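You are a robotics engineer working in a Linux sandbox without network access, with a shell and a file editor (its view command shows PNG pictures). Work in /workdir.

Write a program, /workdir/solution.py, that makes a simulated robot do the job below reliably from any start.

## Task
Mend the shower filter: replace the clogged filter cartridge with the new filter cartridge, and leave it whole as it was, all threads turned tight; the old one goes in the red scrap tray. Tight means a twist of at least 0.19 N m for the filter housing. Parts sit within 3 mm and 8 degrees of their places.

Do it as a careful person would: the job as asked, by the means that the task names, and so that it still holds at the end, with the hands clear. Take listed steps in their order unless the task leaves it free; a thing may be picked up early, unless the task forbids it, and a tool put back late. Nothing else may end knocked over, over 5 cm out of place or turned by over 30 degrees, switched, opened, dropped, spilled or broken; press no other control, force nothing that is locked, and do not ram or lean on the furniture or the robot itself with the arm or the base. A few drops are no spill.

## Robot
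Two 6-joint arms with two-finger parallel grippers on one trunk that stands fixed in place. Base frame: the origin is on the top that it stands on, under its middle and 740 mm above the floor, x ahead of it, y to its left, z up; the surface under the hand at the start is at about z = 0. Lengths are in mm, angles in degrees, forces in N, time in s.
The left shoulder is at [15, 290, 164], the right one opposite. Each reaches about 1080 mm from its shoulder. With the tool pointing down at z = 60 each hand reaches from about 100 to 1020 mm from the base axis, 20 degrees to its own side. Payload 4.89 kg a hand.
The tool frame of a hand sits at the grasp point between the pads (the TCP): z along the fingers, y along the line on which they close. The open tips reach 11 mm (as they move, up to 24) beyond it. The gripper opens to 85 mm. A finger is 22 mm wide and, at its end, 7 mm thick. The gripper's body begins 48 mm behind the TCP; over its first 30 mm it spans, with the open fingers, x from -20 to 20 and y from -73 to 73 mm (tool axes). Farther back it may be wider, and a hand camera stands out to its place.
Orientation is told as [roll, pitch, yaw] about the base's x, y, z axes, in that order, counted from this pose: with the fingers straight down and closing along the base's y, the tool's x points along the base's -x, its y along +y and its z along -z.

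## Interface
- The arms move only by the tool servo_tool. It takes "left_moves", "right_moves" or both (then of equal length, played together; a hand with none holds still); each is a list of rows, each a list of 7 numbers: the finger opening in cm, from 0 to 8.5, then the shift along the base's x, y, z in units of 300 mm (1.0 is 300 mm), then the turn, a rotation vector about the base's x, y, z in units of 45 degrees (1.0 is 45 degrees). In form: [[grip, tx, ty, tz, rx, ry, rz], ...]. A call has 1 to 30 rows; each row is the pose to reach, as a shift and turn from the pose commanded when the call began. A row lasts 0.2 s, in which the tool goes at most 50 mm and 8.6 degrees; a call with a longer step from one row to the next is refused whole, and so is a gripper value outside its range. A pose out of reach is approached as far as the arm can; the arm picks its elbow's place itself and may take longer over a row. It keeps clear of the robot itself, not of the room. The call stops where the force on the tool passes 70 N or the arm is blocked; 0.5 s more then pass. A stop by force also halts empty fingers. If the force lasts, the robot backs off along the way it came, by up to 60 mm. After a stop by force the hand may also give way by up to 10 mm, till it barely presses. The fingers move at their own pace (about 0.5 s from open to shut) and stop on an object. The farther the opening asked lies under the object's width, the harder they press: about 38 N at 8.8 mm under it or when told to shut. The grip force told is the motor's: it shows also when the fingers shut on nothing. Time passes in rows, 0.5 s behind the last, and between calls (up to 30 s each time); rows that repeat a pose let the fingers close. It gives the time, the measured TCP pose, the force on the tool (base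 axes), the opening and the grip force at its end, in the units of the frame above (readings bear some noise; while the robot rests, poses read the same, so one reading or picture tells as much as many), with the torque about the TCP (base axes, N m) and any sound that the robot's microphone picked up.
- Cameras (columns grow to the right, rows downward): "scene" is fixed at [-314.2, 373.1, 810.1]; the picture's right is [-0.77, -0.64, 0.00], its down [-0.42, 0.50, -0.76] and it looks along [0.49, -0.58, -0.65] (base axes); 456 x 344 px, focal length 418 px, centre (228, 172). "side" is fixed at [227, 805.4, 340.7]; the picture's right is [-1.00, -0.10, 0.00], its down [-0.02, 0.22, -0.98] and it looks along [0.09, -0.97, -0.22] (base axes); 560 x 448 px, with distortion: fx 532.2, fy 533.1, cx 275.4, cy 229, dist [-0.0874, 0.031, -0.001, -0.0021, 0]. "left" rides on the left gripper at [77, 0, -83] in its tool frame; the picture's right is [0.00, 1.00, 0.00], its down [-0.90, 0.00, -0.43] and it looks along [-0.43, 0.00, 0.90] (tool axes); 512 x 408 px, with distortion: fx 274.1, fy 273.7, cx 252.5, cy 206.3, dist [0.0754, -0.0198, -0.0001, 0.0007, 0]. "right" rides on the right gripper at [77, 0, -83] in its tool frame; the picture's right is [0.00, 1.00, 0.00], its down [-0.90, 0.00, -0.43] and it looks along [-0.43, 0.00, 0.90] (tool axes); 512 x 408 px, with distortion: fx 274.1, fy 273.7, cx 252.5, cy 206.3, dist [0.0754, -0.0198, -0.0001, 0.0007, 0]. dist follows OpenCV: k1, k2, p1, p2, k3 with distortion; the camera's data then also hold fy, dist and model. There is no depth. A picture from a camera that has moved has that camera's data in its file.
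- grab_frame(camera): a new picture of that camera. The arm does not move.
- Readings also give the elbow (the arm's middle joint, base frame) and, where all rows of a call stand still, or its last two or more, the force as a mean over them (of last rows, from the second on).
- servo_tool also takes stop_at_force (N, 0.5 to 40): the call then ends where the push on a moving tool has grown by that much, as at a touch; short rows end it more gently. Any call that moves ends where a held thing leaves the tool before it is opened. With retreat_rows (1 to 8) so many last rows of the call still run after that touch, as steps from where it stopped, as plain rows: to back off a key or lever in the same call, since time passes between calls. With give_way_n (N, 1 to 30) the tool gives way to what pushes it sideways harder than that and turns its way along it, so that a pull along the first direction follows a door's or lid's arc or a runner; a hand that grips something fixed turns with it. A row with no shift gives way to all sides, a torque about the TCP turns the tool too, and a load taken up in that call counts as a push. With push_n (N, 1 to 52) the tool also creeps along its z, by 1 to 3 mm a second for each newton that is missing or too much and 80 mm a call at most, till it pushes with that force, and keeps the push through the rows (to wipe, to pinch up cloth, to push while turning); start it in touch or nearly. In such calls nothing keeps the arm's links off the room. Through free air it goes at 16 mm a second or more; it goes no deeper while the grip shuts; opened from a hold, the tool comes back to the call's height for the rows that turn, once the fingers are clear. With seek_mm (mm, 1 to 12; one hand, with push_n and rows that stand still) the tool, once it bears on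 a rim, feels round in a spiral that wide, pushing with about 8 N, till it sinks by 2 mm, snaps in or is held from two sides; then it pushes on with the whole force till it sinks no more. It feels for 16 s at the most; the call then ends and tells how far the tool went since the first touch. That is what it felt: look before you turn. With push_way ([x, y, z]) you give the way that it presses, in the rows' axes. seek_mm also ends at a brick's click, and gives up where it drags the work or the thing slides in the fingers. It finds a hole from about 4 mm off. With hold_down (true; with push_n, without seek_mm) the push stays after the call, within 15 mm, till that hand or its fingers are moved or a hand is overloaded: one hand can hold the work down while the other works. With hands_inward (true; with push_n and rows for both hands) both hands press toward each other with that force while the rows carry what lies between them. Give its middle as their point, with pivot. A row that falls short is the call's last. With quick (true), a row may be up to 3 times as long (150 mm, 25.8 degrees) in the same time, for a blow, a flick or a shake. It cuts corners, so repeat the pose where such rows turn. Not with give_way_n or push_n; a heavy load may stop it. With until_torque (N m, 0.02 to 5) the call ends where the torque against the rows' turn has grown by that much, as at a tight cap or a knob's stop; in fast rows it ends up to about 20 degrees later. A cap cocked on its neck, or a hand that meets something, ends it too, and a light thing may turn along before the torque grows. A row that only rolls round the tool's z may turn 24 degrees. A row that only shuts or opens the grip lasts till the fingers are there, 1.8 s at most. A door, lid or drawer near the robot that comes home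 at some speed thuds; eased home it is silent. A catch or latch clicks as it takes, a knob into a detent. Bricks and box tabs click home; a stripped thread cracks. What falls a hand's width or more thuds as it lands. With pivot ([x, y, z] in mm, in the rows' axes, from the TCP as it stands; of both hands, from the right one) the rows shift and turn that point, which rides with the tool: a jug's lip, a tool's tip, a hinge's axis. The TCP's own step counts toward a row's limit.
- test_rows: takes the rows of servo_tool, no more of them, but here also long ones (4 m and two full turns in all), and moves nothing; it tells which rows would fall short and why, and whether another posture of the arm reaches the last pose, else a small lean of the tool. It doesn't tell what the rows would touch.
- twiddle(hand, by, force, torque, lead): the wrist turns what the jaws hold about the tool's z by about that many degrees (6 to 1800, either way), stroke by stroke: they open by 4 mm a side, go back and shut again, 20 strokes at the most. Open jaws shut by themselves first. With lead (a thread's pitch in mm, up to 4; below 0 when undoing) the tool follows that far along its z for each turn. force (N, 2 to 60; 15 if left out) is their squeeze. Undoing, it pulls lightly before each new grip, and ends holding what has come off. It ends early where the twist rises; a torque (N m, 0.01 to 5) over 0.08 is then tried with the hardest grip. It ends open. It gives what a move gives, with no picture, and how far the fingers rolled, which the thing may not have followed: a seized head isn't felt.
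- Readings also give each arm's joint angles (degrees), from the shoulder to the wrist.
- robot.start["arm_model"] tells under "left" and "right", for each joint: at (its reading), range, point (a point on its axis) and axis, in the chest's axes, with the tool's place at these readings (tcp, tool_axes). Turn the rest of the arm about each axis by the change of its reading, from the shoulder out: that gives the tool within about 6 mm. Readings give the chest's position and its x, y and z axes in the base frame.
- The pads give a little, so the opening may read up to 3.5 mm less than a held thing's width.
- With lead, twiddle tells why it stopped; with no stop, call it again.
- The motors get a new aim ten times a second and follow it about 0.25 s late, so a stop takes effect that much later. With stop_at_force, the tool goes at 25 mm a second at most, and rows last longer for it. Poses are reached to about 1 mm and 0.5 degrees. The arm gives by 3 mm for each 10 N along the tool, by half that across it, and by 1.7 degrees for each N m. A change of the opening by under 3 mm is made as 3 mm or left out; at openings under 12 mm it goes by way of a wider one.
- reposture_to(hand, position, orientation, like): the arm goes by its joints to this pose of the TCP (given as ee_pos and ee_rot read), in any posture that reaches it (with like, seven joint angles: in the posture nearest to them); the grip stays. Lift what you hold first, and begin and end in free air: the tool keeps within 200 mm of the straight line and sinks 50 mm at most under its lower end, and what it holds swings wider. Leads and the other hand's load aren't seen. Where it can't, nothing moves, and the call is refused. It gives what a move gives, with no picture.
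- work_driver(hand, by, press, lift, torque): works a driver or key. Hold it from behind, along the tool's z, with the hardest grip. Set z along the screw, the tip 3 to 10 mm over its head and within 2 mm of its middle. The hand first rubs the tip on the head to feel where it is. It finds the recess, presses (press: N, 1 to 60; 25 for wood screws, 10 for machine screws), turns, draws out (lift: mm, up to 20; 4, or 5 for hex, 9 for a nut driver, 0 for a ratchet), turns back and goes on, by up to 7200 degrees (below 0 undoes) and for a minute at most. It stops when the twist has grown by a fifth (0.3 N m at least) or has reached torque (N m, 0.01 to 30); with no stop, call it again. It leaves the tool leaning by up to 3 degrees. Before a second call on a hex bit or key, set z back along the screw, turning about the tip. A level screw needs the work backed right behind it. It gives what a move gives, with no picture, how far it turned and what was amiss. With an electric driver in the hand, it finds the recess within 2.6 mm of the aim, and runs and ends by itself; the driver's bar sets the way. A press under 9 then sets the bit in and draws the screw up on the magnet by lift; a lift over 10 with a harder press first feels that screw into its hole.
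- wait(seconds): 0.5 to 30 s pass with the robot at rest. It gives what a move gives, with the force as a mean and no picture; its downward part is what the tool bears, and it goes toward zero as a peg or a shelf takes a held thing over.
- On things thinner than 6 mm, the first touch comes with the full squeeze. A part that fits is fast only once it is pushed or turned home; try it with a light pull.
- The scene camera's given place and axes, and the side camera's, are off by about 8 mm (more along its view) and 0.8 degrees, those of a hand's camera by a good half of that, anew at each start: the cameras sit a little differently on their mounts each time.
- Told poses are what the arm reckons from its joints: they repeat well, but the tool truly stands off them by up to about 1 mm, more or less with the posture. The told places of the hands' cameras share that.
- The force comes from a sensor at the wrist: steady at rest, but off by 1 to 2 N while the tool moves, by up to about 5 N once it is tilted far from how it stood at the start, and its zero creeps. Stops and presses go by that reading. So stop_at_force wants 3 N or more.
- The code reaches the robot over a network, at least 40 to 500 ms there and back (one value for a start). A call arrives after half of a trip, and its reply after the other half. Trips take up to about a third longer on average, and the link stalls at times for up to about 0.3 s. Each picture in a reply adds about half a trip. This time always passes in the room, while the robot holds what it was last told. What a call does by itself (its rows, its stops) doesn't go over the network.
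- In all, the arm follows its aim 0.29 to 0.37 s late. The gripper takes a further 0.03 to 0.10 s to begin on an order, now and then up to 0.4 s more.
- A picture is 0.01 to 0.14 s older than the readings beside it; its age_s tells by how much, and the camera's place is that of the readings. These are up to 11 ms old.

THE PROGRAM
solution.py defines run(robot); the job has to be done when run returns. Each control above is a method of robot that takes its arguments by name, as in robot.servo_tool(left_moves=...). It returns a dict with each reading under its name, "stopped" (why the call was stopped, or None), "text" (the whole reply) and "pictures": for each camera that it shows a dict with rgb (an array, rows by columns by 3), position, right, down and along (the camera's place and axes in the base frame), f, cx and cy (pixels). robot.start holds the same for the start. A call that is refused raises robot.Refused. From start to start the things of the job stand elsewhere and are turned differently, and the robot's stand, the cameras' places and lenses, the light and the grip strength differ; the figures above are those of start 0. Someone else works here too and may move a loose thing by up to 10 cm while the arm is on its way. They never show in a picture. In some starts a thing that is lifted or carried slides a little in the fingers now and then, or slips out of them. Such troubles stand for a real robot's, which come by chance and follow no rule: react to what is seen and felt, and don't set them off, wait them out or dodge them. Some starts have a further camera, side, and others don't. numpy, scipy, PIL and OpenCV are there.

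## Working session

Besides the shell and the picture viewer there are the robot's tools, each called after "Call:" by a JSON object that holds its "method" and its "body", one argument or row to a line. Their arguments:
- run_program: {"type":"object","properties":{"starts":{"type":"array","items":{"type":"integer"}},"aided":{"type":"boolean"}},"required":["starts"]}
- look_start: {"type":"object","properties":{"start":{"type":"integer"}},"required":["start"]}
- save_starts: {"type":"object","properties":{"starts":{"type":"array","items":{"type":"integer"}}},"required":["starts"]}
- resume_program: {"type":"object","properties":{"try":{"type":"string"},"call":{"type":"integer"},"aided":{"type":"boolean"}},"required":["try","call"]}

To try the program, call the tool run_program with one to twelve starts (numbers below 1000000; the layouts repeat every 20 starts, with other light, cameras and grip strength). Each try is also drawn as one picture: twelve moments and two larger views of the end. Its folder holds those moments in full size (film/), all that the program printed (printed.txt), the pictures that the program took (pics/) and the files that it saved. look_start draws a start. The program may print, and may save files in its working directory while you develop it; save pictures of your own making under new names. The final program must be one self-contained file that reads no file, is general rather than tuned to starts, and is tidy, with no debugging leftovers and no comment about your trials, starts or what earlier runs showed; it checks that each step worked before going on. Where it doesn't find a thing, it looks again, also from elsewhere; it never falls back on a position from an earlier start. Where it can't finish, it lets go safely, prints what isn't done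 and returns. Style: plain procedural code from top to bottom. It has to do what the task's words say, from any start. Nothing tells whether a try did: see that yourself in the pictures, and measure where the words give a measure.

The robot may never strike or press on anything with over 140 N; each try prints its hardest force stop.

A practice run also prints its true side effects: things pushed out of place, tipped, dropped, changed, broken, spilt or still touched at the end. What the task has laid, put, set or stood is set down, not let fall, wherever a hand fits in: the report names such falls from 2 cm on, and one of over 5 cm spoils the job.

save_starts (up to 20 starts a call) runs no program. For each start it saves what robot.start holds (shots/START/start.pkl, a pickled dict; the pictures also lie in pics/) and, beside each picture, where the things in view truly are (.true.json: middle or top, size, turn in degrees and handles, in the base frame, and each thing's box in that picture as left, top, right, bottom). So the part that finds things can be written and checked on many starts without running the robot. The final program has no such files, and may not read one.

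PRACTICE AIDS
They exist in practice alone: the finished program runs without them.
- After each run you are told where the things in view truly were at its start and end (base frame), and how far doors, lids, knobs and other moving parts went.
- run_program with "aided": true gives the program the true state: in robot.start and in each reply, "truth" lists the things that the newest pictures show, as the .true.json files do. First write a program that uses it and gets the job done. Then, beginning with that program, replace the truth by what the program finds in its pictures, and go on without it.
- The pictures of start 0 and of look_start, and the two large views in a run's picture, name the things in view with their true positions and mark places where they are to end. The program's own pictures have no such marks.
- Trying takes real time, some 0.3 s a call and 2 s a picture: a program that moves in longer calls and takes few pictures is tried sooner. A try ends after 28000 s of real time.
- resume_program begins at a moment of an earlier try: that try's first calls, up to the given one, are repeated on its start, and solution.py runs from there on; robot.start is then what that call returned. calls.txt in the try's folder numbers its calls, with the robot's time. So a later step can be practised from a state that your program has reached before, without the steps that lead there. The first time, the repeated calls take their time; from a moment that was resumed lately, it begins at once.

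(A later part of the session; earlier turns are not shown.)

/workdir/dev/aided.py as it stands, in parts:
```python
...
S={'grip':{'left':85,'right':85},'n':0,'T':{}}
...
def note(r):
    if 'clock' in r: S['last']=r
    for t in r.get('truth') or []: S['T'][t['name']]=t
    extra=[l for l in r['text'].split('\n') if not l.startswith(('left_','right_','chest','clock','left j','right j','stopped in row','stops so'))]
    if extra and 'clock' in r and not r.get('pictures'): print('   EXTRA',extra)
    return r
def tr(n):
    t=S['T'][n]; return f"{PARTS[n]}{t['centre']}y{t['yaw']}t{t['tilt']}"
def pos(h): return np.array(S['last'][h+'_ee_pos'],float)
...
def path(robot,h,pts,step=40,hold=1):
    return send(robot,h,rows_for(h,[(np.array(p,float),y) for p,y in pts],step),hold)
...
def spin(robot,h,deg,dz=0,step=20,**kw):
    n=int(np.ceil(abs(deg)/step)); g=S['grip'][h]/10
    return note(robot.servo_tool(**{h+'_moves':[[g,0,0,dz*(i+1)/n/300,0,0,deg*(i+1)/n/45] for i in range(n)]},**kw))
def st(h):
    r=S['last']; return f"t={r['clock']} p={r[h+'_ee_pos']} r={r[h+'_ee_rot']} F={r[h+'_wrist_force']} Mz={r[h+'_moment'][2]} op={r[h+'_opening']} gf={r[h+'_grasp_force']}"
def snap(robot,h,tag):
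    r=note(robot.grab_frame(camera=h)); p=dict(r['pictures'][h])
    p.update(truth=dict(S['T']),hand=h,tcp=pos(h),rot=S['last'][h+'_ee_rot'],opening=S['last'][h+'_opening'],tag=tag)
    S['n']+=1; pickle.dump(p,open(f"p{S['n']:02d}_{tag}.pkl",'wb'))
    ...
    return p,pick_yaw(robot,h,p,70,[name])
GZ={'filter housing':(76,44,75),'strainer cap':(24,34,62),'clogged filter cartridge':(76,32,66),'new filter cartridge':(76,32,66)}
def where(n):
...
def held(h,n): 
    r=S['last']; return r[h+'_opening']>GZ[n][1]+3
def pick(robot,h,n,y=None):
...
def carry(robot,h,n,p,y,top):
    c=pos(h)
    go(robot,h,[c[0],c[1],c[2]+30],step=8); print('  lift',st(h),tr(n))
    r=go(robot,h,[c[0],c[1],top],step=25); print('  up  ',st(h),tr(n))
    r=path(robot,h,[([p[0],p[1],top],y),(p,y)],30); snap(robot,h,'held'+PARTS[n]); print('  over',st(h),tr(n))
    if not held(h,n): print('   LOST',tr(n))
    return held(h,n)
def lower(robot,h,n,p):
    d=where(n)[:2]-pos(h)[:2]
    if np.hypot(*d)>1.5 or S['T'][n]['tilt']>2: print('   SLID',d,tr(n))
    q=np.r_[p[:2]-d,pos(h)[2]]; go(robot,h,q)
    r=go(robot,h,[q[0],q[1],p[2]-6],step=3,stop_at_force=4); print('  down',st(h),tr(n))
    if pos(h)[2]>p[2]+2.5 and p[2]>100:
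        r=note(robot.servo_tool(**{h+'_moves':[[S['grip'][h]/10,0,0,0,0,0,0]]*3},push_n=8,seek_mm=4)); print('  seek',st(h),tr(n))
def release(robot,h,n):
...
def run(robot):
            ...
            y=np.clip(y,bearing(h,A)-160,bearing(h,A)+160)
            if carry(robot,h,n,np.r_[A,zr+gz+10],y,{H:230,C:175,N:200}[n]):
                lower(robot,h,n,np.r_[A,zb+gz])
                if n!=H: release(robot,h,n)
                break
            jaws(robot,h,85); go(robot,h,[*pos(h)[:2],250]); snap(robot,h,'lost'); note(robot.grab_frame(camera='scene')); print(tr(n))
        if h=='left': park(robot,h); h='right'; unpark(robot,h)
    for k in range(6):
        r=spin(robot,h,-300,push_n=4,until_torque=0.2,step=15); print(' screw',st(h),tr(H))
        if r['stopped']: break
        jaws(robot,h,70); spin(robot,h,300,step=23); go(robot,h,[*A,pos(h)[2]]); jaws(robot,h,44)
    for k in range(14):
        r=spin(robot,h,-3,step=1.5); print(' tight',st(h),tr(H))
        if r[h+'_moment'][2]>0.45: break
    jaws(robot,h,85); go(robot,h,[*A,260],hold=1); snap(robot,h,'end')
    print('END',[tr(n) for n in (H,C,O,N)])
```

Call:
{"method": "run_program", "body": {
  "starts": [1,2,3,4,5,6],
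  "aided": true
}}

```text
start 1: the program ran to its end; ended at 286 s after 148 calls; force stops 0; side effects: none; picture: runs/010_start1/film.png
truly, at the start (base frame, mm): new filter cartridge middle [409.0, -339.0, 40.0], turned -44.0 degrees; strainer cap middle [305.0, -80.0, 128.0], turned -90.0 degrees; filter housing middle [305.0, -80.0, 110.0], turned -90.0 degrees; clogged filter cartridge middle [305.0, -80.0, 90.0], turned -90.0 degrees; scrap top [175.0, 117.0, 4.0], turned -61.0 degrees; leaflet middle [544.0, 43.0, 133.0], turned -103.0 degrees
truly, at the end (base frame, mm): new filter cartridge middle [304.0, -80.0, 90.0], turned -40.0 degrees; strainer cap middle [304.0, -81.0, 128.0], turned -119.0 degrees; filter housing middle [305.0, -80.0, 110.0], turned 104.0 degrees; clogged filter cartridge middle [175.0, 117.0, 44.0], turned -92.0 degrees; scrap top [175.0, 117.0, 4.0], turned -61.0 degrees; leaflet middle [544.0, 43.0, 133.0], turned -103.0 degrees; red scrap tray middle [175.0, 117.0, 15.0], turned -61.0 degrees
.2, -0.2, 157.9] F=[0.4, 0.0, -0.1] Mz=0.01 op=39.5 gf=16.6 C[305.0, -79.0, 146.0]y-117.0t0
  down t=189.5 p=[305.2, -80.1, 152.0] r=[0.2, 0.1, 157.9] F=[-0.1, 0.0, 0.2] Mz=0.01 op=39.5 gf=16.3 C[305.0, -80.0, 134.0]y-117.0t0
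   EXTRA ['the right tool went since the first touch: [-1.9, -0.5, -0.8]']
  seek t=207.4 p=[303.8, -80.7, 145.5] r=[0.1, 0.4, 157.5] F=[1.3, -1.8, 7.6] Mz=0.03 op=41.6 gf=25.7 C[304.0, -81.0, 129.0]y-119.0t1
  left C[304.0, -81.0, 128.0]y-119.0t0
filter housing
  grip t=220.8 p=[159.9, -84.9, 76.4] r=[0.0, 0.0, 141.1] F=[0.1, -0.2, 1.2] Mz=-0.01 op=54.7 gf=24.8 H[160.0, -85.0, 48.0]y60.0t0
  lift t=222.5 p=[159.9, -85.0, 106.5] r=[0.0, -0.1, 141.2] F=[-0.2, 0.5, -1.3] Mz=0.0 op=54.7 gf=25.3 H[160.0, -85.0, 78.0]y60.0t0
  up   t=224.4 p=[159.4, -85.0, 230.0] r=[0.1, 0.3, 141.1] F=[-0.5, 0.2, -1.6] Mz=0.01 op=54.7 gf=24.9 H[160.0, -85.0, 202.0]y60.0t0
  over t=226.9 p=[305.6, -79.3, 220.9] r=[0.0, 0.1, -174.3] F=[-0.2, 0.0, -1.2] Mz=0.02 op=54.7 gf=26.1 H[306.0, -79.0, 192.0]y104.0t0
  down t=234.7 p=[304.4, -80.0, 147.9] r=[0.1, -0.3, -174.3] F=[-1.0, -0.3, 1.3] Mz=0.04 op=54.7 gf=25.1 H[305.0, -80.0, 119.0]y105.0t0
 screw t=239.7 p=[304.5, -80.4, 145.6] r=[0.1, -0.4, -114.3] F=[1.1, -2.6, 1.0] Mz=0.07 op=54.7 gf=24.9 H[305.0, -80.0, 117.0]y165.0t0
 screw t=252.0 p=[304.9, -80.1, 142.2] r=[-0.4, 0.0, -114.4] F=[-0.3, 0.0, 3.4] Mz=0.04 op=55.7 gf=26.0 H[305.0, -80.0, 114.0]y-136.0t0
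 screw t=264.5 p=[305.2, -79.9, 139.6] r=[-0.1, -0.1, -114.3] F=[-0.5, -0.3, 3.6] Mz=0.07 op=55.3 gf=24.6 H[305.0, -80.0, 112.0]y-76.0t0
 screw t=275.6 p=[305.4, -79.8, 136.7] r=[-0.2, 0.3, 14.3] F=[0.5, 0.0, 0.7] Mz=-0.25 op=54.3 gf=24.6 H[305.0, -80.0, 110.0]y116.0t0
 tight t=276.8 p=[305.4, -79.8, 136.7] r=[-0.1, 0.3, 12.2] F=[-0.1, -0.2, 0.5] Mz=0.31 op=54.3 gf=24.6 H[305.0, -80.0, 110.0]y114.0t0
 tight t=278.1 p=[305.4, -79.8, 136.7] r=[-0.1, 0.3, 9.3] F=[-0.2, -0.3, 0.1] Mz=0.35 op=54.3 gf=24.9 H[305.0, -80.0, 110.0]y111.0t0
 tight t=279.4 p=[305.4, -79.9, 136.7] r=[-0.1, 0.3, 6.3] F=[0.0, 0.0, -0.2] Mz=0.38 op=54.3 gf=24.6 H[305.0, -80.0, 110.0]y108.0t0
 tight t=280.7 p=[305.4, -79.9, 136.6] r=[-0.1, 0.3, 3.4] F=[0.0, -0.4, 0.8] Mz=0.36 op=54.3 gf=24.9 H[305.0, -80.0, 110.0]y105.0t0
 tight t=282.0 p=[305.4, -79.9, 136.6] r=[-0.1, 0.3, 1.3] F=[0.5, -0.4, 0.1] Mz=0.85 op=54.7 gf=24.5 H[305.0, -80.0, 110.0]y104.0t0
END ['H[305.0, -80.0, 110.0]y104.0t0', 'C[304.0, -81.0, 128.0]y-119.0t0', 'O[175.0, 117.0, 44.0]y-92.0t0', 'N[304.0, -80.0, 90.0]y-40.0t0']

start 2: the program ran to its end; ended at 228 s after 147 calls; force stops 0; side effects: none; picture: runs/010_start2/film.png
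truly, at the start (base frame, mm): new filter cartridge middle [319.0, -59.0, 40.0], turned -44.0 degrees; strainer cap middle [355.0, 70.0, 128.0], turned -90.0 degrees; filter housing middle [355.0, 70.0, 110.0], turned -90.0 degrees; clogged filter cartridge middle [355.0, 70.0, 90.0], turned -90.0 degrees; scrap top [304.0, 311.0, 4.0], turned -92.0 degrees; red scrap tray middle [304.0, 311.0, 15.0], turned -92.0 degrees; leaflet middle [625.0, 102.0, 133.0], turned -83.0 degrees
truly, at the end (base frame, mm): new filter cartridge middle [356.0, 71.0, 90.0], turned -44.0 degrees; strainer cap middle [355.0, 70.0, 128.0], turned -110.0 degrees; filter housing middle [355.0, 70.0, 110.0], turned 29.0 degrees; clogged filter cartridge middle [304.0, 310.0, 44.0], turned -88.0 degrees; scrap top [304.0, 311.0, 4.0], turned -92.0 degrees; leaflet middle [625.0, 102.0, 133.0], turned -83.0 degrees; red scrap tray middle [304.0, 311.0, 15.0], turned -92.0 degrees
1, -169.2] F=[0.6, 0.6, -0.4] Mz=0.0 op=38.9 gf=22.2 C[445.0, -85.0, 36.0]y-110.0t1
  up   t=153.8 p=[444.8, -85.5, 174.8] r=[0.2, -0.1, -169.2] F=[0.5, 0.3, 0.2] Mz=0.0 op=38.9 gf=22.3 C[445.0, -85.0, 157.0]y-110.0t0
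  over t=156.1 p=[355.2, 70.3, 164.3] r=[-0.1, 0.2, -169.2] F=[0.1, 0.4, 0.8] Mz=-0.02 op=38.9 gf=22.2 C[355.0, 70.0, 146.0]y-110.0t0
  down t=159.3 p=[355.0, 70.1, 146.2] r=[-0.1, 0.1, -169.2] F=[0.8, 0.9, 1.0] Mz=0.02 op=41.6 gf=32.4 C[355.0, 70.0, 129.0]y-110.0t0
  left C[355.0, 70.0, 128.0]y-110.0t0
filter housing
  grip t=170.1 p=[205.3, 66.0, 76.6] r=[-0.4, 0.2, -152.0] F=[-0.6, 1.0, 2.6] Mz=0.0 op=54.8 gf=39.6 H[205.0, 66.0, 48.0]y42.0t0
  lift t=171.6 p=[205.2, 65.5, 105.9] r=[0.1, -0.2, -152.0] F=[0.5, 0.7, -1.0] Mz=-0.02 op=54.8 gf=39.4 H[205.0, 65.0, 77.0]y42.0t1
  up   t=173.2 p=[205.3, 66.1, 230.2] r=[0.1, -0.2, -152.0] F=[0.0, 0.7, -1.3] Mz=-0.02 op=54.8 gf=39.4 H[205.0, 66.0, 202.0]y42.0t1
  over t=175.3 p=[355.2, 70.2, 221.1] r=[0.2, 0.3, -164.4] F=[0.6, 0.6, -0.8] Mz=0.0 op=54.8 gf=39.1 H[355.0, 70.0, 193.0]y29.0t1
  down t=182.3 p=[355.5, 70.3, 147.6] r=[-0.1, -0.2, -164.4] F=[-0.1, 0.7, 1.1] Mz=0.01 op=54.8 gf=39.2 H[355.0, 70.0, 119.0]y29.0t0
 screw t=187.0 p=[355.3, 70.5, 145.2] r=[-0.3, -0.2, -104.4] F=[1.7, 0.7, 1.0] Mz=0.02 op=54.8 gf=39.4 H[355.0, 70.0, 117.0]y89.0t0
 screw t=198.3 p=[354.9, 69.3, 142.7] r=[-0.3, -0.3, -104.6] F=[1.7, -3.3, 3.4] Mz=0.04 op=55.1 gf=41.9 H[355.0, 70.0, 114.0]y149.0t0
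 screw t=209.9 p=[355.2, 70.5, 139.4] r=[-0.4, 0.1, -104.6] F=[-0.8, 4.3, 1.0] Mz=0.03 op=55.4 gf=42.1 H[355.0, 70.0, 112.0]y-151.0t0
 screw t=219.7 p=[355.1, 70.2, 137.7] r=[0.2, 0.0, 23.9] F=[0.8, 0.5, 1.3] Mz=-0.28 op=55.1 gf=40.2 H[355.0, 70.0, 110.0]y39.0t0
 tight t=220.8 p=[355.1, 70.2, 137.7] r=[0.2, 0.0, 22.0] F=[1.0, 0.3, 1.0] Mz=0.32 op=55.1 gf=39.8 H[355.0, 70.0, 110.0]y37.0t0
 tight t=221.8 p=[355.1, 70.2, 137.7] r=[0.2, 0.0, 19.0] F=[0.6, 0.2, 0.3] Mz=0.34 op=55.1 gf=39.7 H[355.0, 70.0, 110.0]y34.0t0
 tight t=222.9 p=[355.1, 70.2, 137.6] r=[0.2, 0.0, 16.0] F=[1.2, 0.3, 0.9] Mz=0.33 op=55.1 gf=39.9 H[355.0, 70.0, 110.0]y31.0t0
 tight t=224.0 p=[355.1, 70.2, 137.6] r=[0.2, 0.0, 13.3] F=[0.5, 0.1, 0.4] Mz=0.4 op=55.1 gf=39.9 H[355.0, 70.0, 110.0]y29.0t0
 tight t=225.1 p=[355.1, 70.2, 137.6] r=[0.1, 0.0, 13.3] F=[1.5, -0.9, 0.6] Mz=1.96 op=55.1 gf=39.4 H[355.0, 70.0, 110.0]y29.0t0
END ['H[355.0, 70.0, 110.0]y29.0t0', 'C[355.0, 70.0, 128.0]y-110.0t0', 'O[304.0, 310.0, 44.0]y-88.0t0', 'N[356.0, 71.0, 90.0]y-44.0t0']

start 3: the program ran to its end; ended at 234 s after 147 calls; force stops 0; side effects: none; picture: runs/010_start3/film.png
truly, at the start (base frame, mm): new filter cartridge middle [271.0, -70.0, 40.0], turned -120.0 degrees; strainer cap middle [305.0, 70.0, 128.0], turned -90.0 degrees; filter housing middle [305.0, 70.0, 110.0], turned -90.0 degrees; clogged filter cartridge middle [305.0, 70.0, 90.0], turned -90.0 degrees; scrap top [138.0, 242.0, 4.0], turned -71.0 degrees; leaflet middle [548.0, 76.0, 133.0], turned -108.0 degrees
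truly, at the end (base frame, mm): new filter cartridge middle [305.0, 70.0, 90.0], turned -120.0 degrees; strainer cap middle [305.0, 71.0, 128.0], turned -96.0 degrees; filter housing middle [305.0, 70.0, 110.0], turned 29.0 degrees; clogged filter cartridge middle [138.0, 242.0, 44.0], turned -83.0 degrees; scrap top [138.0, 242.0, 4.0], turned -71.0 degrees; leaflet middle [548.0, 76.0, 133.0], turned -108.0 degrees; red scrap tray middle [138.0, 242.0, 15.0], turned -71.0 degrees
t=156.5 p=[309.5, 244.4, 175.1] r=[-0.1, 0.3, -151.8] F=[0.6, 0.0, -1.2] Mz=-0.01 op=39.2 gf=20.1 C[309.0, 245.0, 157.0]y-96.0t0
  over t=158.8 p=[305.2, 70.0, 163.6] r=[-0.1, 0.2, -151.8] F=[0.3, -0.3, -0.3] Mz=-0.01 op=39.2 gf=20.6 C[305.0, 70.0, 146.0]y-96.0t0
  down t=161.8 p=[305.5, 70.3, 152.3] r=[0.1, -0.2, -151.8] F=[0.4, -0.5, 0.0] Mz=0.0 op=39.2 gf=19.9 C[306.0, 70.0, 134.0]y-96.0t0
   EXTRA ['the right tool went since the first touch: [-0.9, 0.2, -6.1]']
  seek t=164.6 p=[304.9, 70.1, 146.0] r=[0.0, 0.1, -151.8] F=[0.7, -0.3, 0.8] Mz=-0.01 op=42.0 gf=32.0 C[305.0, 71.0, 128.0]y-96.0t0
  left C[305.0, 71.0, 128.0]y-96.0t0
filter housing
  grip t=175.6 p=[158.8, 65.6, 76.6] r=[0.0, 0.2, -147.0] F=[0.3, -0.8, 1.7] Mz=-0.03 op=54.4 gf=40.4 H[159.0, 66.0, 48.0]y44.0t0
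  lift t=177.1 p=[158.7, 64.8, 105.6] r=[0.0, 0.2, -147.0] F=[0.7, 0.1, -1.5] Mz=-0.01 op=54.4 gf=41.3 H[158.0, 65.0, 77.0]y44.0t0
  up   t=178.8 p=[159.1, 65.6, 230.3] r=[0.1, -0.1, -147.0] F=[0.5, -0.1, -1.7] Mz=-0.01 op=54.4 gf=41.2 H[159.0, 66.0, 202.0]y44.0t0
  over t=180.9 p=[304.7, 70.5, 220.9] r=[-0.2, -0.3, -160.7] F=[0.2, 0.0, -1.0] Mz=0.01 op=54.4 gf=41.3 H[304.0, 71.0, 193.0]y30.0t1
  down t=187.8 p=[305.1, 69.7, 147.6] r=[-0.1, 0.2, -160.7] F=[-0.2, 0.2, 0.9] Mz=-0.02 op=54.4 gf=41.1 H[305.0, 70.0, 119.0]y30.0t0
 screw t=192.5 p=[305.0, 69.8, 145.1] r=[-0.1, 0.1, -100.8] F=[-2.0, 0.8, 2.7] Mz=0.04 op=54.4 gf=40.8 H[305.0, 70.0, 117.0]y90.0t0
 screw t=204.3 p=[304.8, 69.7, 141.5] r=[-0.2, 0.0, -100.7] F=[-1.1, -4.7, 3.1] Mz=0.05 op=55.6 gf=44.0 H[305.0, 70.0, 114.0]y150.0t0
 screw t=216.2 p=[304.9, 70.2, 137.8] r=[-0.1, 0.1, -100.9] F=[0.7, -1.3, 2.7] Mz=0.03 op=55.2 gf=44.0 H[305.0, 70.0, 112.0]y-150.0t0
 screw t=226.5 p=[304.7, 69.8, 135.5] r=[0.0, 0.2, 26.5] F=[0.1, 0.0, 0.9] Mz=-0.3 op=54.8 gf=41.2 H[305.0, 70.0, 110.0]y40.0t0
 tight t=227.6 p=[304.6, 69.8, 135.4] r=[0.0, 0.2, 24.5] F=[0.8, -0.3, -0.3] Mz=0.32 op=54.8 gf=41.4 H[305.0, 70.0, 110.0]y38.0t0
 tight t=228.7 p=[304.6, 69.8, 135.4] r=[0.0, 0.2, 21.7] F=[0.5, -0.1, -0.4] Mz=0.34 op=54.8 gf=41.8 H[305.0, 70.0, 110.0]y35.0t0
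 tight t=229.8 p=[304.6, 69.8, 135.4] r=[0.0, 0.2, 18.5] F=[0.5, -0.2, -0.1] Mz=0.35 op=54.8 gf=41.3 H[305.0, 70.0, 110.0]y32.0t0
 tight t=230.9 p=[304.6, 69.8, 135.4] r=[0.0, 0.2, 16.1] F=[0.5, -0.3, -0.1] Mz=0.61 op=54.8 gf=41.4 H[305.0, 70.0, 110.0]y29.0t0
END ['H[305.0, 70.0, 110.0]y29.0t0', 'C[305.0, 71.0, 128.0]y-96.0t0', 'O[138.0, 242.0, 44.0]y-83.0t0', 'N[305.0, 70.0, 90.0]y-120.0t0']

start 4: the program ran to its end; ended at 232 s after 146 calls; force stops 0; side effects: none; picture: runs/010_start4/film.png
truly, at the start (base frame, mm): new filter cartridge middle [324.0, 75.0, 40.0], turned -179.0 degrees; strainer cap middle [255.0, 20.0, 128.0], turned -90.0 degrees; filter housing middle [255.0, 20.0, 110.0], turned -90.0 degrees; clogged filter cartridge middle [255.0, 20.0, 90.0], turned -90.0 degrees; scrap top [102.0, 237.0, 4.0], turned -93.0 degrees; leaflet middle [528.0, -33.0, 133.0], turned -97.0 degrees
truly, at the end (base frame, mm): new filter cartridge middle [255.0, 20.0, 90.0], turned -178.0 degrees; strainer cap middle [254.0, 20.0, 128.0], turned -94.0 degrees; filter housing middle [255.0, 20.0, 110.0], turned 28.0 degrees; clogged filter cartridge middle [102.0, 236.0, 44.0], turned -95.0 degrees; scrap top [102.0, 237.0, 4.0], turned -93.0 degrees; leaflet middle [528.0, -33.0, 133.0], turned -97.0 degrees; red scrap tray middle [102.0, 237.0, 15.0], turned -93.0 degrees
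=[-0.2, 0.0, 3.3] Mz=0.02 op=38.5 gf=21.2 C[250.0, 185.0, 6.0]y-94.0t0
  lift t=155.6 p=[250.2, 184.9, 53.5] r=[0.3, 0.0, -164.5] F=[0.5, -0.1, -0.7] Mz=0.0 op=38.5 gf=21.5 C[250.0, 185.0, 36.0]y-94.0t1
  up   t=157.3 p=[249.9, 184.7, 175.3] r=[-0.2, -0.1, -164.5] F=[0.4, 0.4, -0.6] Mz=0.0 op=38.5 gf=21.4 C[250.0, 185.0, 157.0]y-94.0t0
  over t=159.7 p=[254.8, 20.3, 163.7] r=[-0.1, 0.1, -164.5] F=[0.1, 0.4, 0.4] Mz=0.0 op=38.5 gf=21.0 C[255.0, 21.0, 146.0]y-94.0t0
  down t=162.9 p=[254.6, 19.5, 146.4] r=[-0.1, 0.1, -164.5] F=[0.3, -0.1, 1.2] Mz=0.01 op=40.7 gf=27.1 C[254.0, 20.0, 128.0]y-94.0t0
  left C[254.0, 20.0, 128.0]y-94.0t0
filter housing
  grip t=173.7 p=[250.9, -144.7, 76.4] r=[0.3, 0.3, -163.1] F=[-0.1, -0.3, 1.5] Mz=0.02 op=54.7 gf=39.8 H[250.0, -145.0, 48.0]y27.0t0
  lift t=175.2 p=[250.3, -144.6, 106.2] r=[0.0, -0.4, -163.1] F=[0.6, -0.1, -1.4] Mz=-0.02 op=54.7 gf=39.8 H[249.0, -145.0, 78.0]y27.0t1
  up   t=177.0 p=[250.5, -144.3, 229.8] r=[-0.2, 0.0, -163.1] F=[0.2, 0.5, -1.9] Mz=-0.01 op=54.7 gf=39.9 H[249.0, -145.0, 201.0]y27.0t1
  over t=179.3 p=[255.4, 19.8, 221.0] r=[0.1, 0.1, -159.9] F=[-0.1, -0.3, -0.8] Mz=0.0 op=54.7 gf=39.8 H[254.0, 20.0, 193.0]y30.0t0
  down t=186.4 p=[256.3, 20.3, 147.6] r=[0.2, 0.1, -159.9] F=[0.2, 0.1, 0.9] Mz=0.0 op=54.7 gf=39.6 H[255.0, 20.0, 119.0]y30.0t0
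 screw t=191.1 p=[255.3, 20.9, 145.3] r=[0.1, 0.1, -99.9] F=[-1.1, 2.0, 2.0] Mz=0.05 op=54.7 gf=39.9 H[255.0, 20.0, 117.0]y90.0t0
 screw t=203.1 p=[255.0, 19.9, 141.6] r=[-0.1, 0.0, -100.0] F=[-0.3, 0.2, 3.3] Mz=0.04 op=55.4 gf=40.8 H[255.0, 20.0, 114.0]y150.0t0
 screw t=214.7 p=[255.1, 20.4, 137.8] r=[-0.2, 0.3, -100.0] F=[0.6, 0.5, 3.5] Mz=0.05 op=55.1 gf=39.8 H[255.0, 20.0, 112.0]y-150.0t0
 screw t=224.7 p=[254.8, 19.8, 135.7] r=[0.0, 0.0, 27.4] F=[0.5, 0.0, 0.7] Mz=-0.28 op=54.7 gf=40.0 H[255.0, 20.0, 110.0]y38.0t0
 tight t=225.9 p=[254.8, 19.8, 135.7] r=[0.0, 0.0, 25.8] F=[0.7, 0.0, 0.5] Mz=0.34 op=54.7 gf=39.4 H[255.0, 20.0, 110.0]y36.0t0
 tight t=227.0 p=[254.8, 19.8, 135.7] r=[0.0, 0.0, 23.2] F=[0.9, -0.4, 0.2] Mz=0.36 op=54.7 gf=39.5 H[255.0, 20.0, 110.0]y33.0t0
 tight t=228.1 p=[254.8, 19.8, 135.6] r=[0.0, 0.0, 19.9] F=[0.9, 0.3, -0.1] Mz=0.36 op=54.7 gf=39.8 H[255.0, 20.0, 110.0]y30.0t0
 tight t=229.3 p=[254.8, 19.8, 135.6] r=[0.0, 0.0, 17.9] F=[1.3, -0.3, -0.1] Mz=0.84 op=54.7 gf=40.1 H[255.0, 20.0, 110.0]y28.0t0
END ['H[255.0, 20.0, 110.0]y28.0t0', 'C[254.0, 20.0, 128.0]y-94.0t0', 'O[102.0, 236.0, 44.0]y-95.0t0', 'N[255.0, 20.0, 90.0]y-178.0t0']

start 5: the program ran to its end; ended at 266 s after 150 calls; force stops 0; side effects: none; picture: runs/010_start5/film.png
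truly, at the start (base frame, mm): new filter cartridge middle [263.0, -197.0, 40.0], turned -101.0 degrees; strainer cap middle [355.0, 20.0, 128.0], turned -90.0 degrees; filter housing middle [355.0, 20.0, 110.0], turned -90.0 degrees; clogged filter cartridge middle [355.0, 20.0, 90.0], turned -90.0 degrees; scrap top [211.0, 188.0, 4.0], turned -54.0 degrees; leaflet middle [600.0, -66.0, 133.0], turned -83.0 degrees
truly, at the end (base frame, mm): new filter cartridge middle [355.0, 21.0, 90.0], turned -101.0 degrees; strainer cap middle [355.0, 21.0, 128.0], turned -101.0 degrees; filter housing middle [355.0, 20.0, 110.0], turned 50.0 degrees; clogged filter cartridge middle [211.0, 188.0, 44.0], turned -83.0 degrees; scrap top [211.0, 188.0, 4.0], turned -54.0 degrees; leaflet middle [600.0, -66.0, 133.0], turned -83.0 degrees; red scrap tray middle [211.0, 188.0, 15.0], turned -54.0 degrees
, -0.2, -0.5] Mz=0.01 op=39.2 gf=15.9 C[369.0, -145.0, 157.0]y-102.0t0
  over t=180.1 p=[355.0, 20.2, 164.0] r=[0.1, 0.0, -172.1] F=[-0.2, 0.2, 0.3] Mz=0.02 op=39.2 gf=15.3 C[354.0, 20.0, 146.0]y-102.0t0
  down t=183.6 p=[355.9, 20.6, 151.5] r=[0.1, 0.0, -172.1] F=[-0.6, -0.1, -0.1] Mz=0.02 op=39.2 gf=15.8 C[355.0, 21.0, 134.0]y-102.0t2
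   EXTRA ['the right tool went since the first touch: [0.2, 0.0, -5.0]']
  seek t=186.2 p=[356.4, 20.9, 146.0] r=[0.0, 0.3, -172.1] F=[-0.8, 0.8, 1.2] Mz=0.03 op=41.3 gf=25.2 C[356.0, 21.0, 129.0]y-101.0t1
  left C[355.0, 21.0, 128.0]y-101.0t0
filter housing
   MOVED at hover [206. -10.   0.] H[136.0, 2.0, 48.0]y57.0t0
  grip t=201.9 p=[135.7, 2.0, 76.3] r=[0.2, 0.0, -163.4] F=[-0.7, -0.1, 0.8] Mz=0.02 op=55.1 gf=25.4 H[136.0, 2.0, 48.0]y57.0t0
  lift t=203.8 p=[135.4, 1.8, 105.6] r=[-0.2, 0.2, -163.4] F=[-0.4, 0.2, -1.7] Mz=0.01 op=55.1 gf=25.6 H[136.0, 2.0, 77.0]y57.0t0
  up   t=205.7 p=[135.4, 2.4, 230.5] r=[0.0, 0.1, -163.4] F=[-1.0, 0.1, -1.4] Mz=0.01 op=55.1 gf=25.7 H[136.0, 2.0, 202.0]y57.0t0
  over t=208.6 p=[355.3, 19.7, 221.0] r=[0.2, -0.5, -168.4] F=[-0.7, 0.0, -0.7] Mz=0.01 op=55.1 gf=25.7 H[355.0, 20.0, 193.0]y51.0t0
  down t=216.2 p=[354.9, 19.9, 147.5] r=[0.1, 0.2, -168.4] F=[-0.6, -0.3, 1.0] Mz=0.03 op=55.1 gf=25.6 H[355.0, 20.0, 119.0]y51.0t0
 screw t=221.1 p=[355.0, 19.8, 145.2] r=[0.0, 0.1, -108.5] F=[-0.7, -0.3, 2.5] Mz=0.06 op=55.1 gf=25.7 H[355.0, 20.0, 117.0]y111.0t0
 screw t=233.4 p=[355.0, 20.0, 141.8] r=[0.0, -0.2, -108.5] F=[-0.6, 0.0, 2.9] Mz=0.05 op=54.8 gf=24.6 H[355.0, 20.0, 114.0]y171.0t0
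 screw t=245.8 p=[355.1, 20.2, 138.7] r=[-0.1, -0.1, -108.6] F=[0.0, -1.0, 3.2] Mz=0.05 op=55.6 gf=25.9 H[355.0, 20.0, 112.0]y-129.0t0
 screw t=256.6 p=[355.1, 19.9, 136.3] r=[-0.1, 0.2, 19.7] F=[0.2, 0.7, 0.3] Mz=-0.27 op=55.1 gf=25.2 H[355.0, 20.0, 110.0]y60.0t0
 tight t=257.9 p=[355.1, 19.9, 136.3] r=[-0.1, 0.2, 18.2] F=[0.3, 0.0, 0.3] Mz=0.34 op=55.1 gf=25.5 H[355.0, 20.0, 110.0]y59.0t0
 tight t=259.2 p=[355.1, 19.9, 136.3] r=[-0.1, 0.2, 15.3] F=[-0.4, -0.3, 0.5] Mz=0.37 op=55.1 gf=25.9 H[355.0, 20.0, 110.0]y56.0t0
 tight t=260.5 p=[355.1, 19.9, 136.3] r=[-0.1, 0.2, 12.3] F=[-0.2, 0.1, 0.4] Mz=0.36 op=55.1 gf=25.1 H[355.0, 20.0, 110.0]y53.0t0
 tight t=261.8 p=[355.1, 19.9, 136.2] r=[-0.1, 0.2, 9.8] F=[0.3, -0.5, 0.4] Mz=0.53 op=55.1 gf=25.0 H[355.0, 20.0, 110.0]y50.0t0
END ['H[355.0, 20.0, 110.0]y50.0t0', 'C[355.0, 21.0, 128.0]y-101.0t0', 'O[211.0, 188.0, 44.0]y-83.0t0', 'N[355.0, 21.0, 90.0]y-101.0t0']

start 6: the program ran to its end; ended at 230 s after 148 calls; force stops 0; side effects: none; picture: runs/010_start6/film.png
truly, at the start (base frame, mm): new filter cartridge middle [268.0, 32.0, 40.0], turned -94.0 degrees; strainer cap middle [305.0, -80.0, 128.0], turned -90.0 degrees; filter housing middle [305.0, -80.0, 110.0], turned -90.0 degrees; clogged filter cartridge middle [305.0, -80.0, 90.0], turned -90.0 degrees; scrap top [356.0, 186.0, 4.0], turned -84.0 degrees; leaflet middle [544.0, -178.0, 133.0], turned -72.0 degrees; red scrap tray middle [356.0, 186.0, 15.0], turned -84.0 degrees
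truly, at the end (base frame, mm): new filter cartridge middle [305.0, -80.0, 90.0], turned -94.0 degrees; strainer cap middle [305.0, -81.0, 128.0], turned -117.0 degrees; filter housing middle [305.0, -80.0, 110.0], turned 105.0 degrees; clogged filter cartridge middle [356.0, 186.0, 44.0], turned -87.0 degrees; scrap top [356.0, 186.0, 4.0], turned -84.0 degrees; leaflet middle [544.0, -178.0, 133.0], turned -72.0 degrees; red scrap tray middle [356.0, 186.0, 15.0], turned -84.0 degrees
=[-0.1, 0.1, 157.9] F=[0.1, 0.2, 0.3] Mz=0.0 op=38.4 gf=26.8 C[306.0, -80.0, 147.0]y-117.0t0
  down t=158.0 p=[304.7, -80.0, 151.8] r=[0.0, 0.1, 157.9] F=[-0.2, -0.1, 1.0] Mz=0.01 op=38.4 gf=26.7 C[305.0, -80.0, 134.0]y-117.0t0
   EXTRA ['the right tool went since the first touch: [0.6, -0.6, -6.0]']
  seek t=161.1 p=[305.3, -80.3, 145.9] r=[-0.3, 0.0, 157.9] F=[0.3, 0.1, 1.2] Mz=0.01 op=41.6 gf=41.0 C[306.0, -81.0, 128.0]y-117.0t0
  left C[305.0, -81.0, 128.0]y-117.0t0
filter housing
  grip t=171.1 p=[159.0, -86.2, 76.3] r=[-0.1, -0.1, 141.1] F=[0.5, 0.0, 1.5] Mz=0.01 op=54.8 gf=38.9 H[158.0, -86.0, 48.0]y61.0t0
  lift t=172.6 p=[158.7, -86.3, 106.1] r=[0.3, 0.0, 141.0] F=[0.3, -0.1, -1.6] Mz=-0.01 op=54.8 gf=39.1 H[158.0, -86.0, 78.0]y61.0t0
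  up   t=174.3 p=[159.4, -86.6, 230.5] r=[0.0, 0.0, 141.0] F=[0.6, 0.1, -1.4] Mz=-0.03 op=54.8 gf=39.6 H[159.0, -87.0, 202.0]y61.0t0
  over t=176.6 p=[305.2, -79.5, 220.1] r=[-0.1, 0.1, -174.1] F=[0.2, -0.1, -0.6] Mz=0.02 op=54.8 gf=38.4 H[304.0, -79.0, 192.0]y106.0t0
  down t=183.5 p=[305.7, -80.1, 147.9] r=[-0.1, 0.0, -174.1] F=[0.3, 0.1, 0.7] Mz=-0.01 op=54.8 gf=38.7 H[305.0, -80.0, 119.0]y106.0t0
 screw t=188.2 p=[305.8, -80.0, 145.0] r=[-0.1, 0.0, -114.0] F=[-1.9, 4.8, 2.9] Mz=0.07 op=54.8 gf=38.2 H[305.0, -80.0, 117.0]y166.0t0
 screw t=199.8 p=[305.1, -80.9, 142.4] r=[-0.2, 0.0, -114.4] F=[1.2, -4.8, 3.9] Mz=0.03 op=55.6 gf=40.3 H[305.0, -80.0, 114.0]y-134.0t0
 screw t=211.7 p=[305.3, -81.1, 139.3] r=[0.4, 0.1, -114.3] F=[2.5, 0.2, 3.2] Mz=0.04 op=55.2 gf=40.0 H[305.0, -80.0, 112.0]y-74.0t0
 screw t=221.4 p=[305.9, -80.0, 137.3] r=[-0.4, -0.1, 15.1] F=[-0.5, 0.8, 0.8] Mz=-0.25 op=54.4 gf=38.9 H[305.0, -80.0, 110.0]y116.0t0
 tight t=222.5 p=[305.9, -80.0, 137.3] r=[-0.4, -0.1, 13.2] F=[0.6, 0.2, 0.2] Mz=0.3 op=54.4 gf=39.2 H[305.0, -80.0, 110.0]y114.0t0
 tight t=223.5 p=[305.9, -80.0, 137.2] r=[-0.4, -0.1, 10.3] F=[0.7, -0.2, 0.2] Mz=0.33 op=54.4 gf=38.4 H[305.0, -80.0, 110.0]y111.0t0
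 tight t=224.6 p=[305.9, -80.0, 137.2] r=[-0.4, -0.1, 7.4] F=[0.7, -0.5, 0.0] Mz=0.36 op=54.4 gf=38.6 H[305.0, -80.0, 110.0]y109.0t0
 tight t=225.7 p=[305.9, -80.0, 137.2] r=[-0.4, -0.1, 4.4] F=[0.6, 0.1, 0.1] Mz=0.36 op=54.4 gf=39.4 H[305.0, -80.0, 110.0]y106.0t0
 tight t=226.8 p=[306.0, -80.0, 137.2] r=[-0.3, 0.1, 3.1] F=[1.8, -0.9, 0.3] Mz=1.39 op=54.4 gf=38.8 H[305.0, -80.0, 110.0]y105.0t0
END ['H[305.0, -80.0, 110.0]y105.0t0', 'C[305.0, -81.0, 128.0]y-117.0t0', 'O[356.0, 186.0, 44.0]y-87.0t0', 'N[305.0, -80.0, 90.0]y-94.0t0']
```

```bash
cd /workdir; for d in $(ls -d runs/* | tail -6); do echo == $d; grep -E "MOVED|LOST|SLID|STOP|EXTRA|seek|END|Error|other hand" $d/printed.txt | sed 's/\.0,/,/g; s/, /,/g' | cut -c1-200 | head -12; done
```

```text
== runs/010_start1
   EXTRA ['the right tool went since the first touch: [-1.9,-0.5,-0.8]']
  seek t=207.4 p=[303.8,-80.7,145.5] r=[0.1,0.4,157.5] F=[1.3,-1.8,7.6] Mz=0.03 op=41.6 gf=25.7 C[304,-81,129.0]y-119.0t1
END ['H[305,-80,110.0]y104.0t0','C[304,-81,128.0]y-119.0t0','O[175,117,44.0]y-92.0t0','N[304,-80,90.0]y-40.0t0']
== runs/010_start2
END ['H[355,70,110.0]y29.0t0','C[355,70,128.0]y-110.0t0','O[304,310,44.0]y-88.0t0','N[356,71,90.0]y-44.0t0']
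== runs/010_start3
   EXTRA ['the right tool went since the first touch: [-0.9,0.2,-6.1]']
  seek t=164.6 p=[304.9,70.1,146.0] r=[0,0.1,-151.8] F=[0.7,-0.3,0.8] Mz=-0.01 op=42.0 gf=32.0 C[305,71,128.0]y-96.0t0
END ['H[305,70,110.0]y29.0t0','C[305,71,128.0]y-96.0t0','O[138,242,44.0]y-83.0t0','N[305,70,90.0]y-120.0t0']
== runs/010_start4
END ['H[255,20,110.0]y28.0t0','C[254,20,128.0]y-94.0t0','O[102,236,44.0]y-95.0t0','N[255,20,90.0]y-178.0t0']
== runs/010_start5
   EXTRA ['the right tool went since the first touch: [0.2,0,-5.0]']
  seek t=186.2 p=[356.4,20.9,146.0] r=[0,0.3,-172.1] F=[-0.8,0.8,1.2] Mz=0.03 op=41.3 gf=25.2 C[356,21,129.0]y-101.0t1
   MOVED at hover [206. -10.   0.] H[136,2,48.0]y57.0t0
END ['H[355,20,110.0]y50.0t0','C[355,21,128.0]y-101.0t0','O[211,188,44.0]y-83.0t0','N[355,21,90.0]y-101.0t0']
== runs/010_start6
   EXTRA ['the right tool went since the first touch: [0.6,-0.6,-6.0]']
  seek t=161.1 p=[305.3,-80.3,145.9] r=[-0.3,0,157.9] F=[0.3,0.1,1.2] Mz=0.01 op=41.6 gf=41.0 C[306,-81,128.0]y-117.0t0
END ['H[305,-80,110.0]y105.0t0','C[305,-81,128.0]y-117.0t0','O[356,186,44.0]y-87.0t0','N[305,-80,90.0]y-94.0t0']
```

```bash
cd /workdir; python3 - <<'EOF'
s=open('dev/aided.py').read()
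s=s.replace("SIDE={","import builtins\nLOG=open('log.txt','w')\ndef print(*a): builtins.print(*a,file=LOG,flush=True)\nSIDE={",1)
s=s.replace("'strainer cap':(24,34,62)","'strainer cap':(24,37,62)")
s=s.replace("return r[h+'_opening']>GZ[n][1]+3","return r[h+'_opening']>GZ[n][1]+3 or r[h+'_grasp_force']>3")
s=s.replace("""        r=note(robot.servo_tool(**{h+'_moves':[[S['grip'][h]/10,0,0,0,0,0,0]]*3},push_n=8,seek_mm=4)); print('  seek',st(h),tr(n))""",
"""        r=note(robot.servo_tool(**{h+'_moves':[[S['grip'][h]/10,0,0,0,0,0,0]]*8},push_n=8,give_way_n=1)); print('  push',st(h),tr(n))
    if pos(h)[2]>p[2]+2.5 and p[2]>100:
        r=note(robot.servo_tool(**{h+'_moves':[[S['grip'][h]/10,0,0,0,0,0,0]]*3},push_n=8,seek_mm=4)); print('  seek',st(h),tr(n))""")
s=s.replace("""        r=spin(robot,h,-300,push_n=4,until_torque=0.2,step=15); print(' screw',st(h),tr(H))
        if r['stopped']: break
""","""        if k<3: r=spin(robot,h,-300,push_n=4,until_torque=0.2,step=15); print(' screw',st(h),tr(H))
        else:
            for i in range(3):
                r=spin(robot,h,-100,push_n=4,until_torque=0.15,step=3.4); print(' slow',st(h),tr(H))
                if r['stopped']: break
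        if r['stopped']: break
""")
s=s.replace("""        r=spin(robot,h,-3,step=1.5); print(' tight',st(h),tr(H))
        if r[h+'_moment'][2]>0.45: break""","""        r=spin(robot,h,-2,step=1); print(' tight',st(h),tr(H))
        if r[h+'_moment'][2]>0.34: break""")
s=s.replace("""    r=path(robot,h,[([p[0],p[1],top],y),(p,y)],30)""","""    if not held(h,n): print('   LOST',tr(n)); snap(robot,h,'lostup'); return False
    r=path(robot,h,[([p[0],p[1],top],y),(p,y)],30)""")
open('dev/aided.py','w').write(s)
EOF
cp dev/aided.py solution.py
```

```text
(no output)
```

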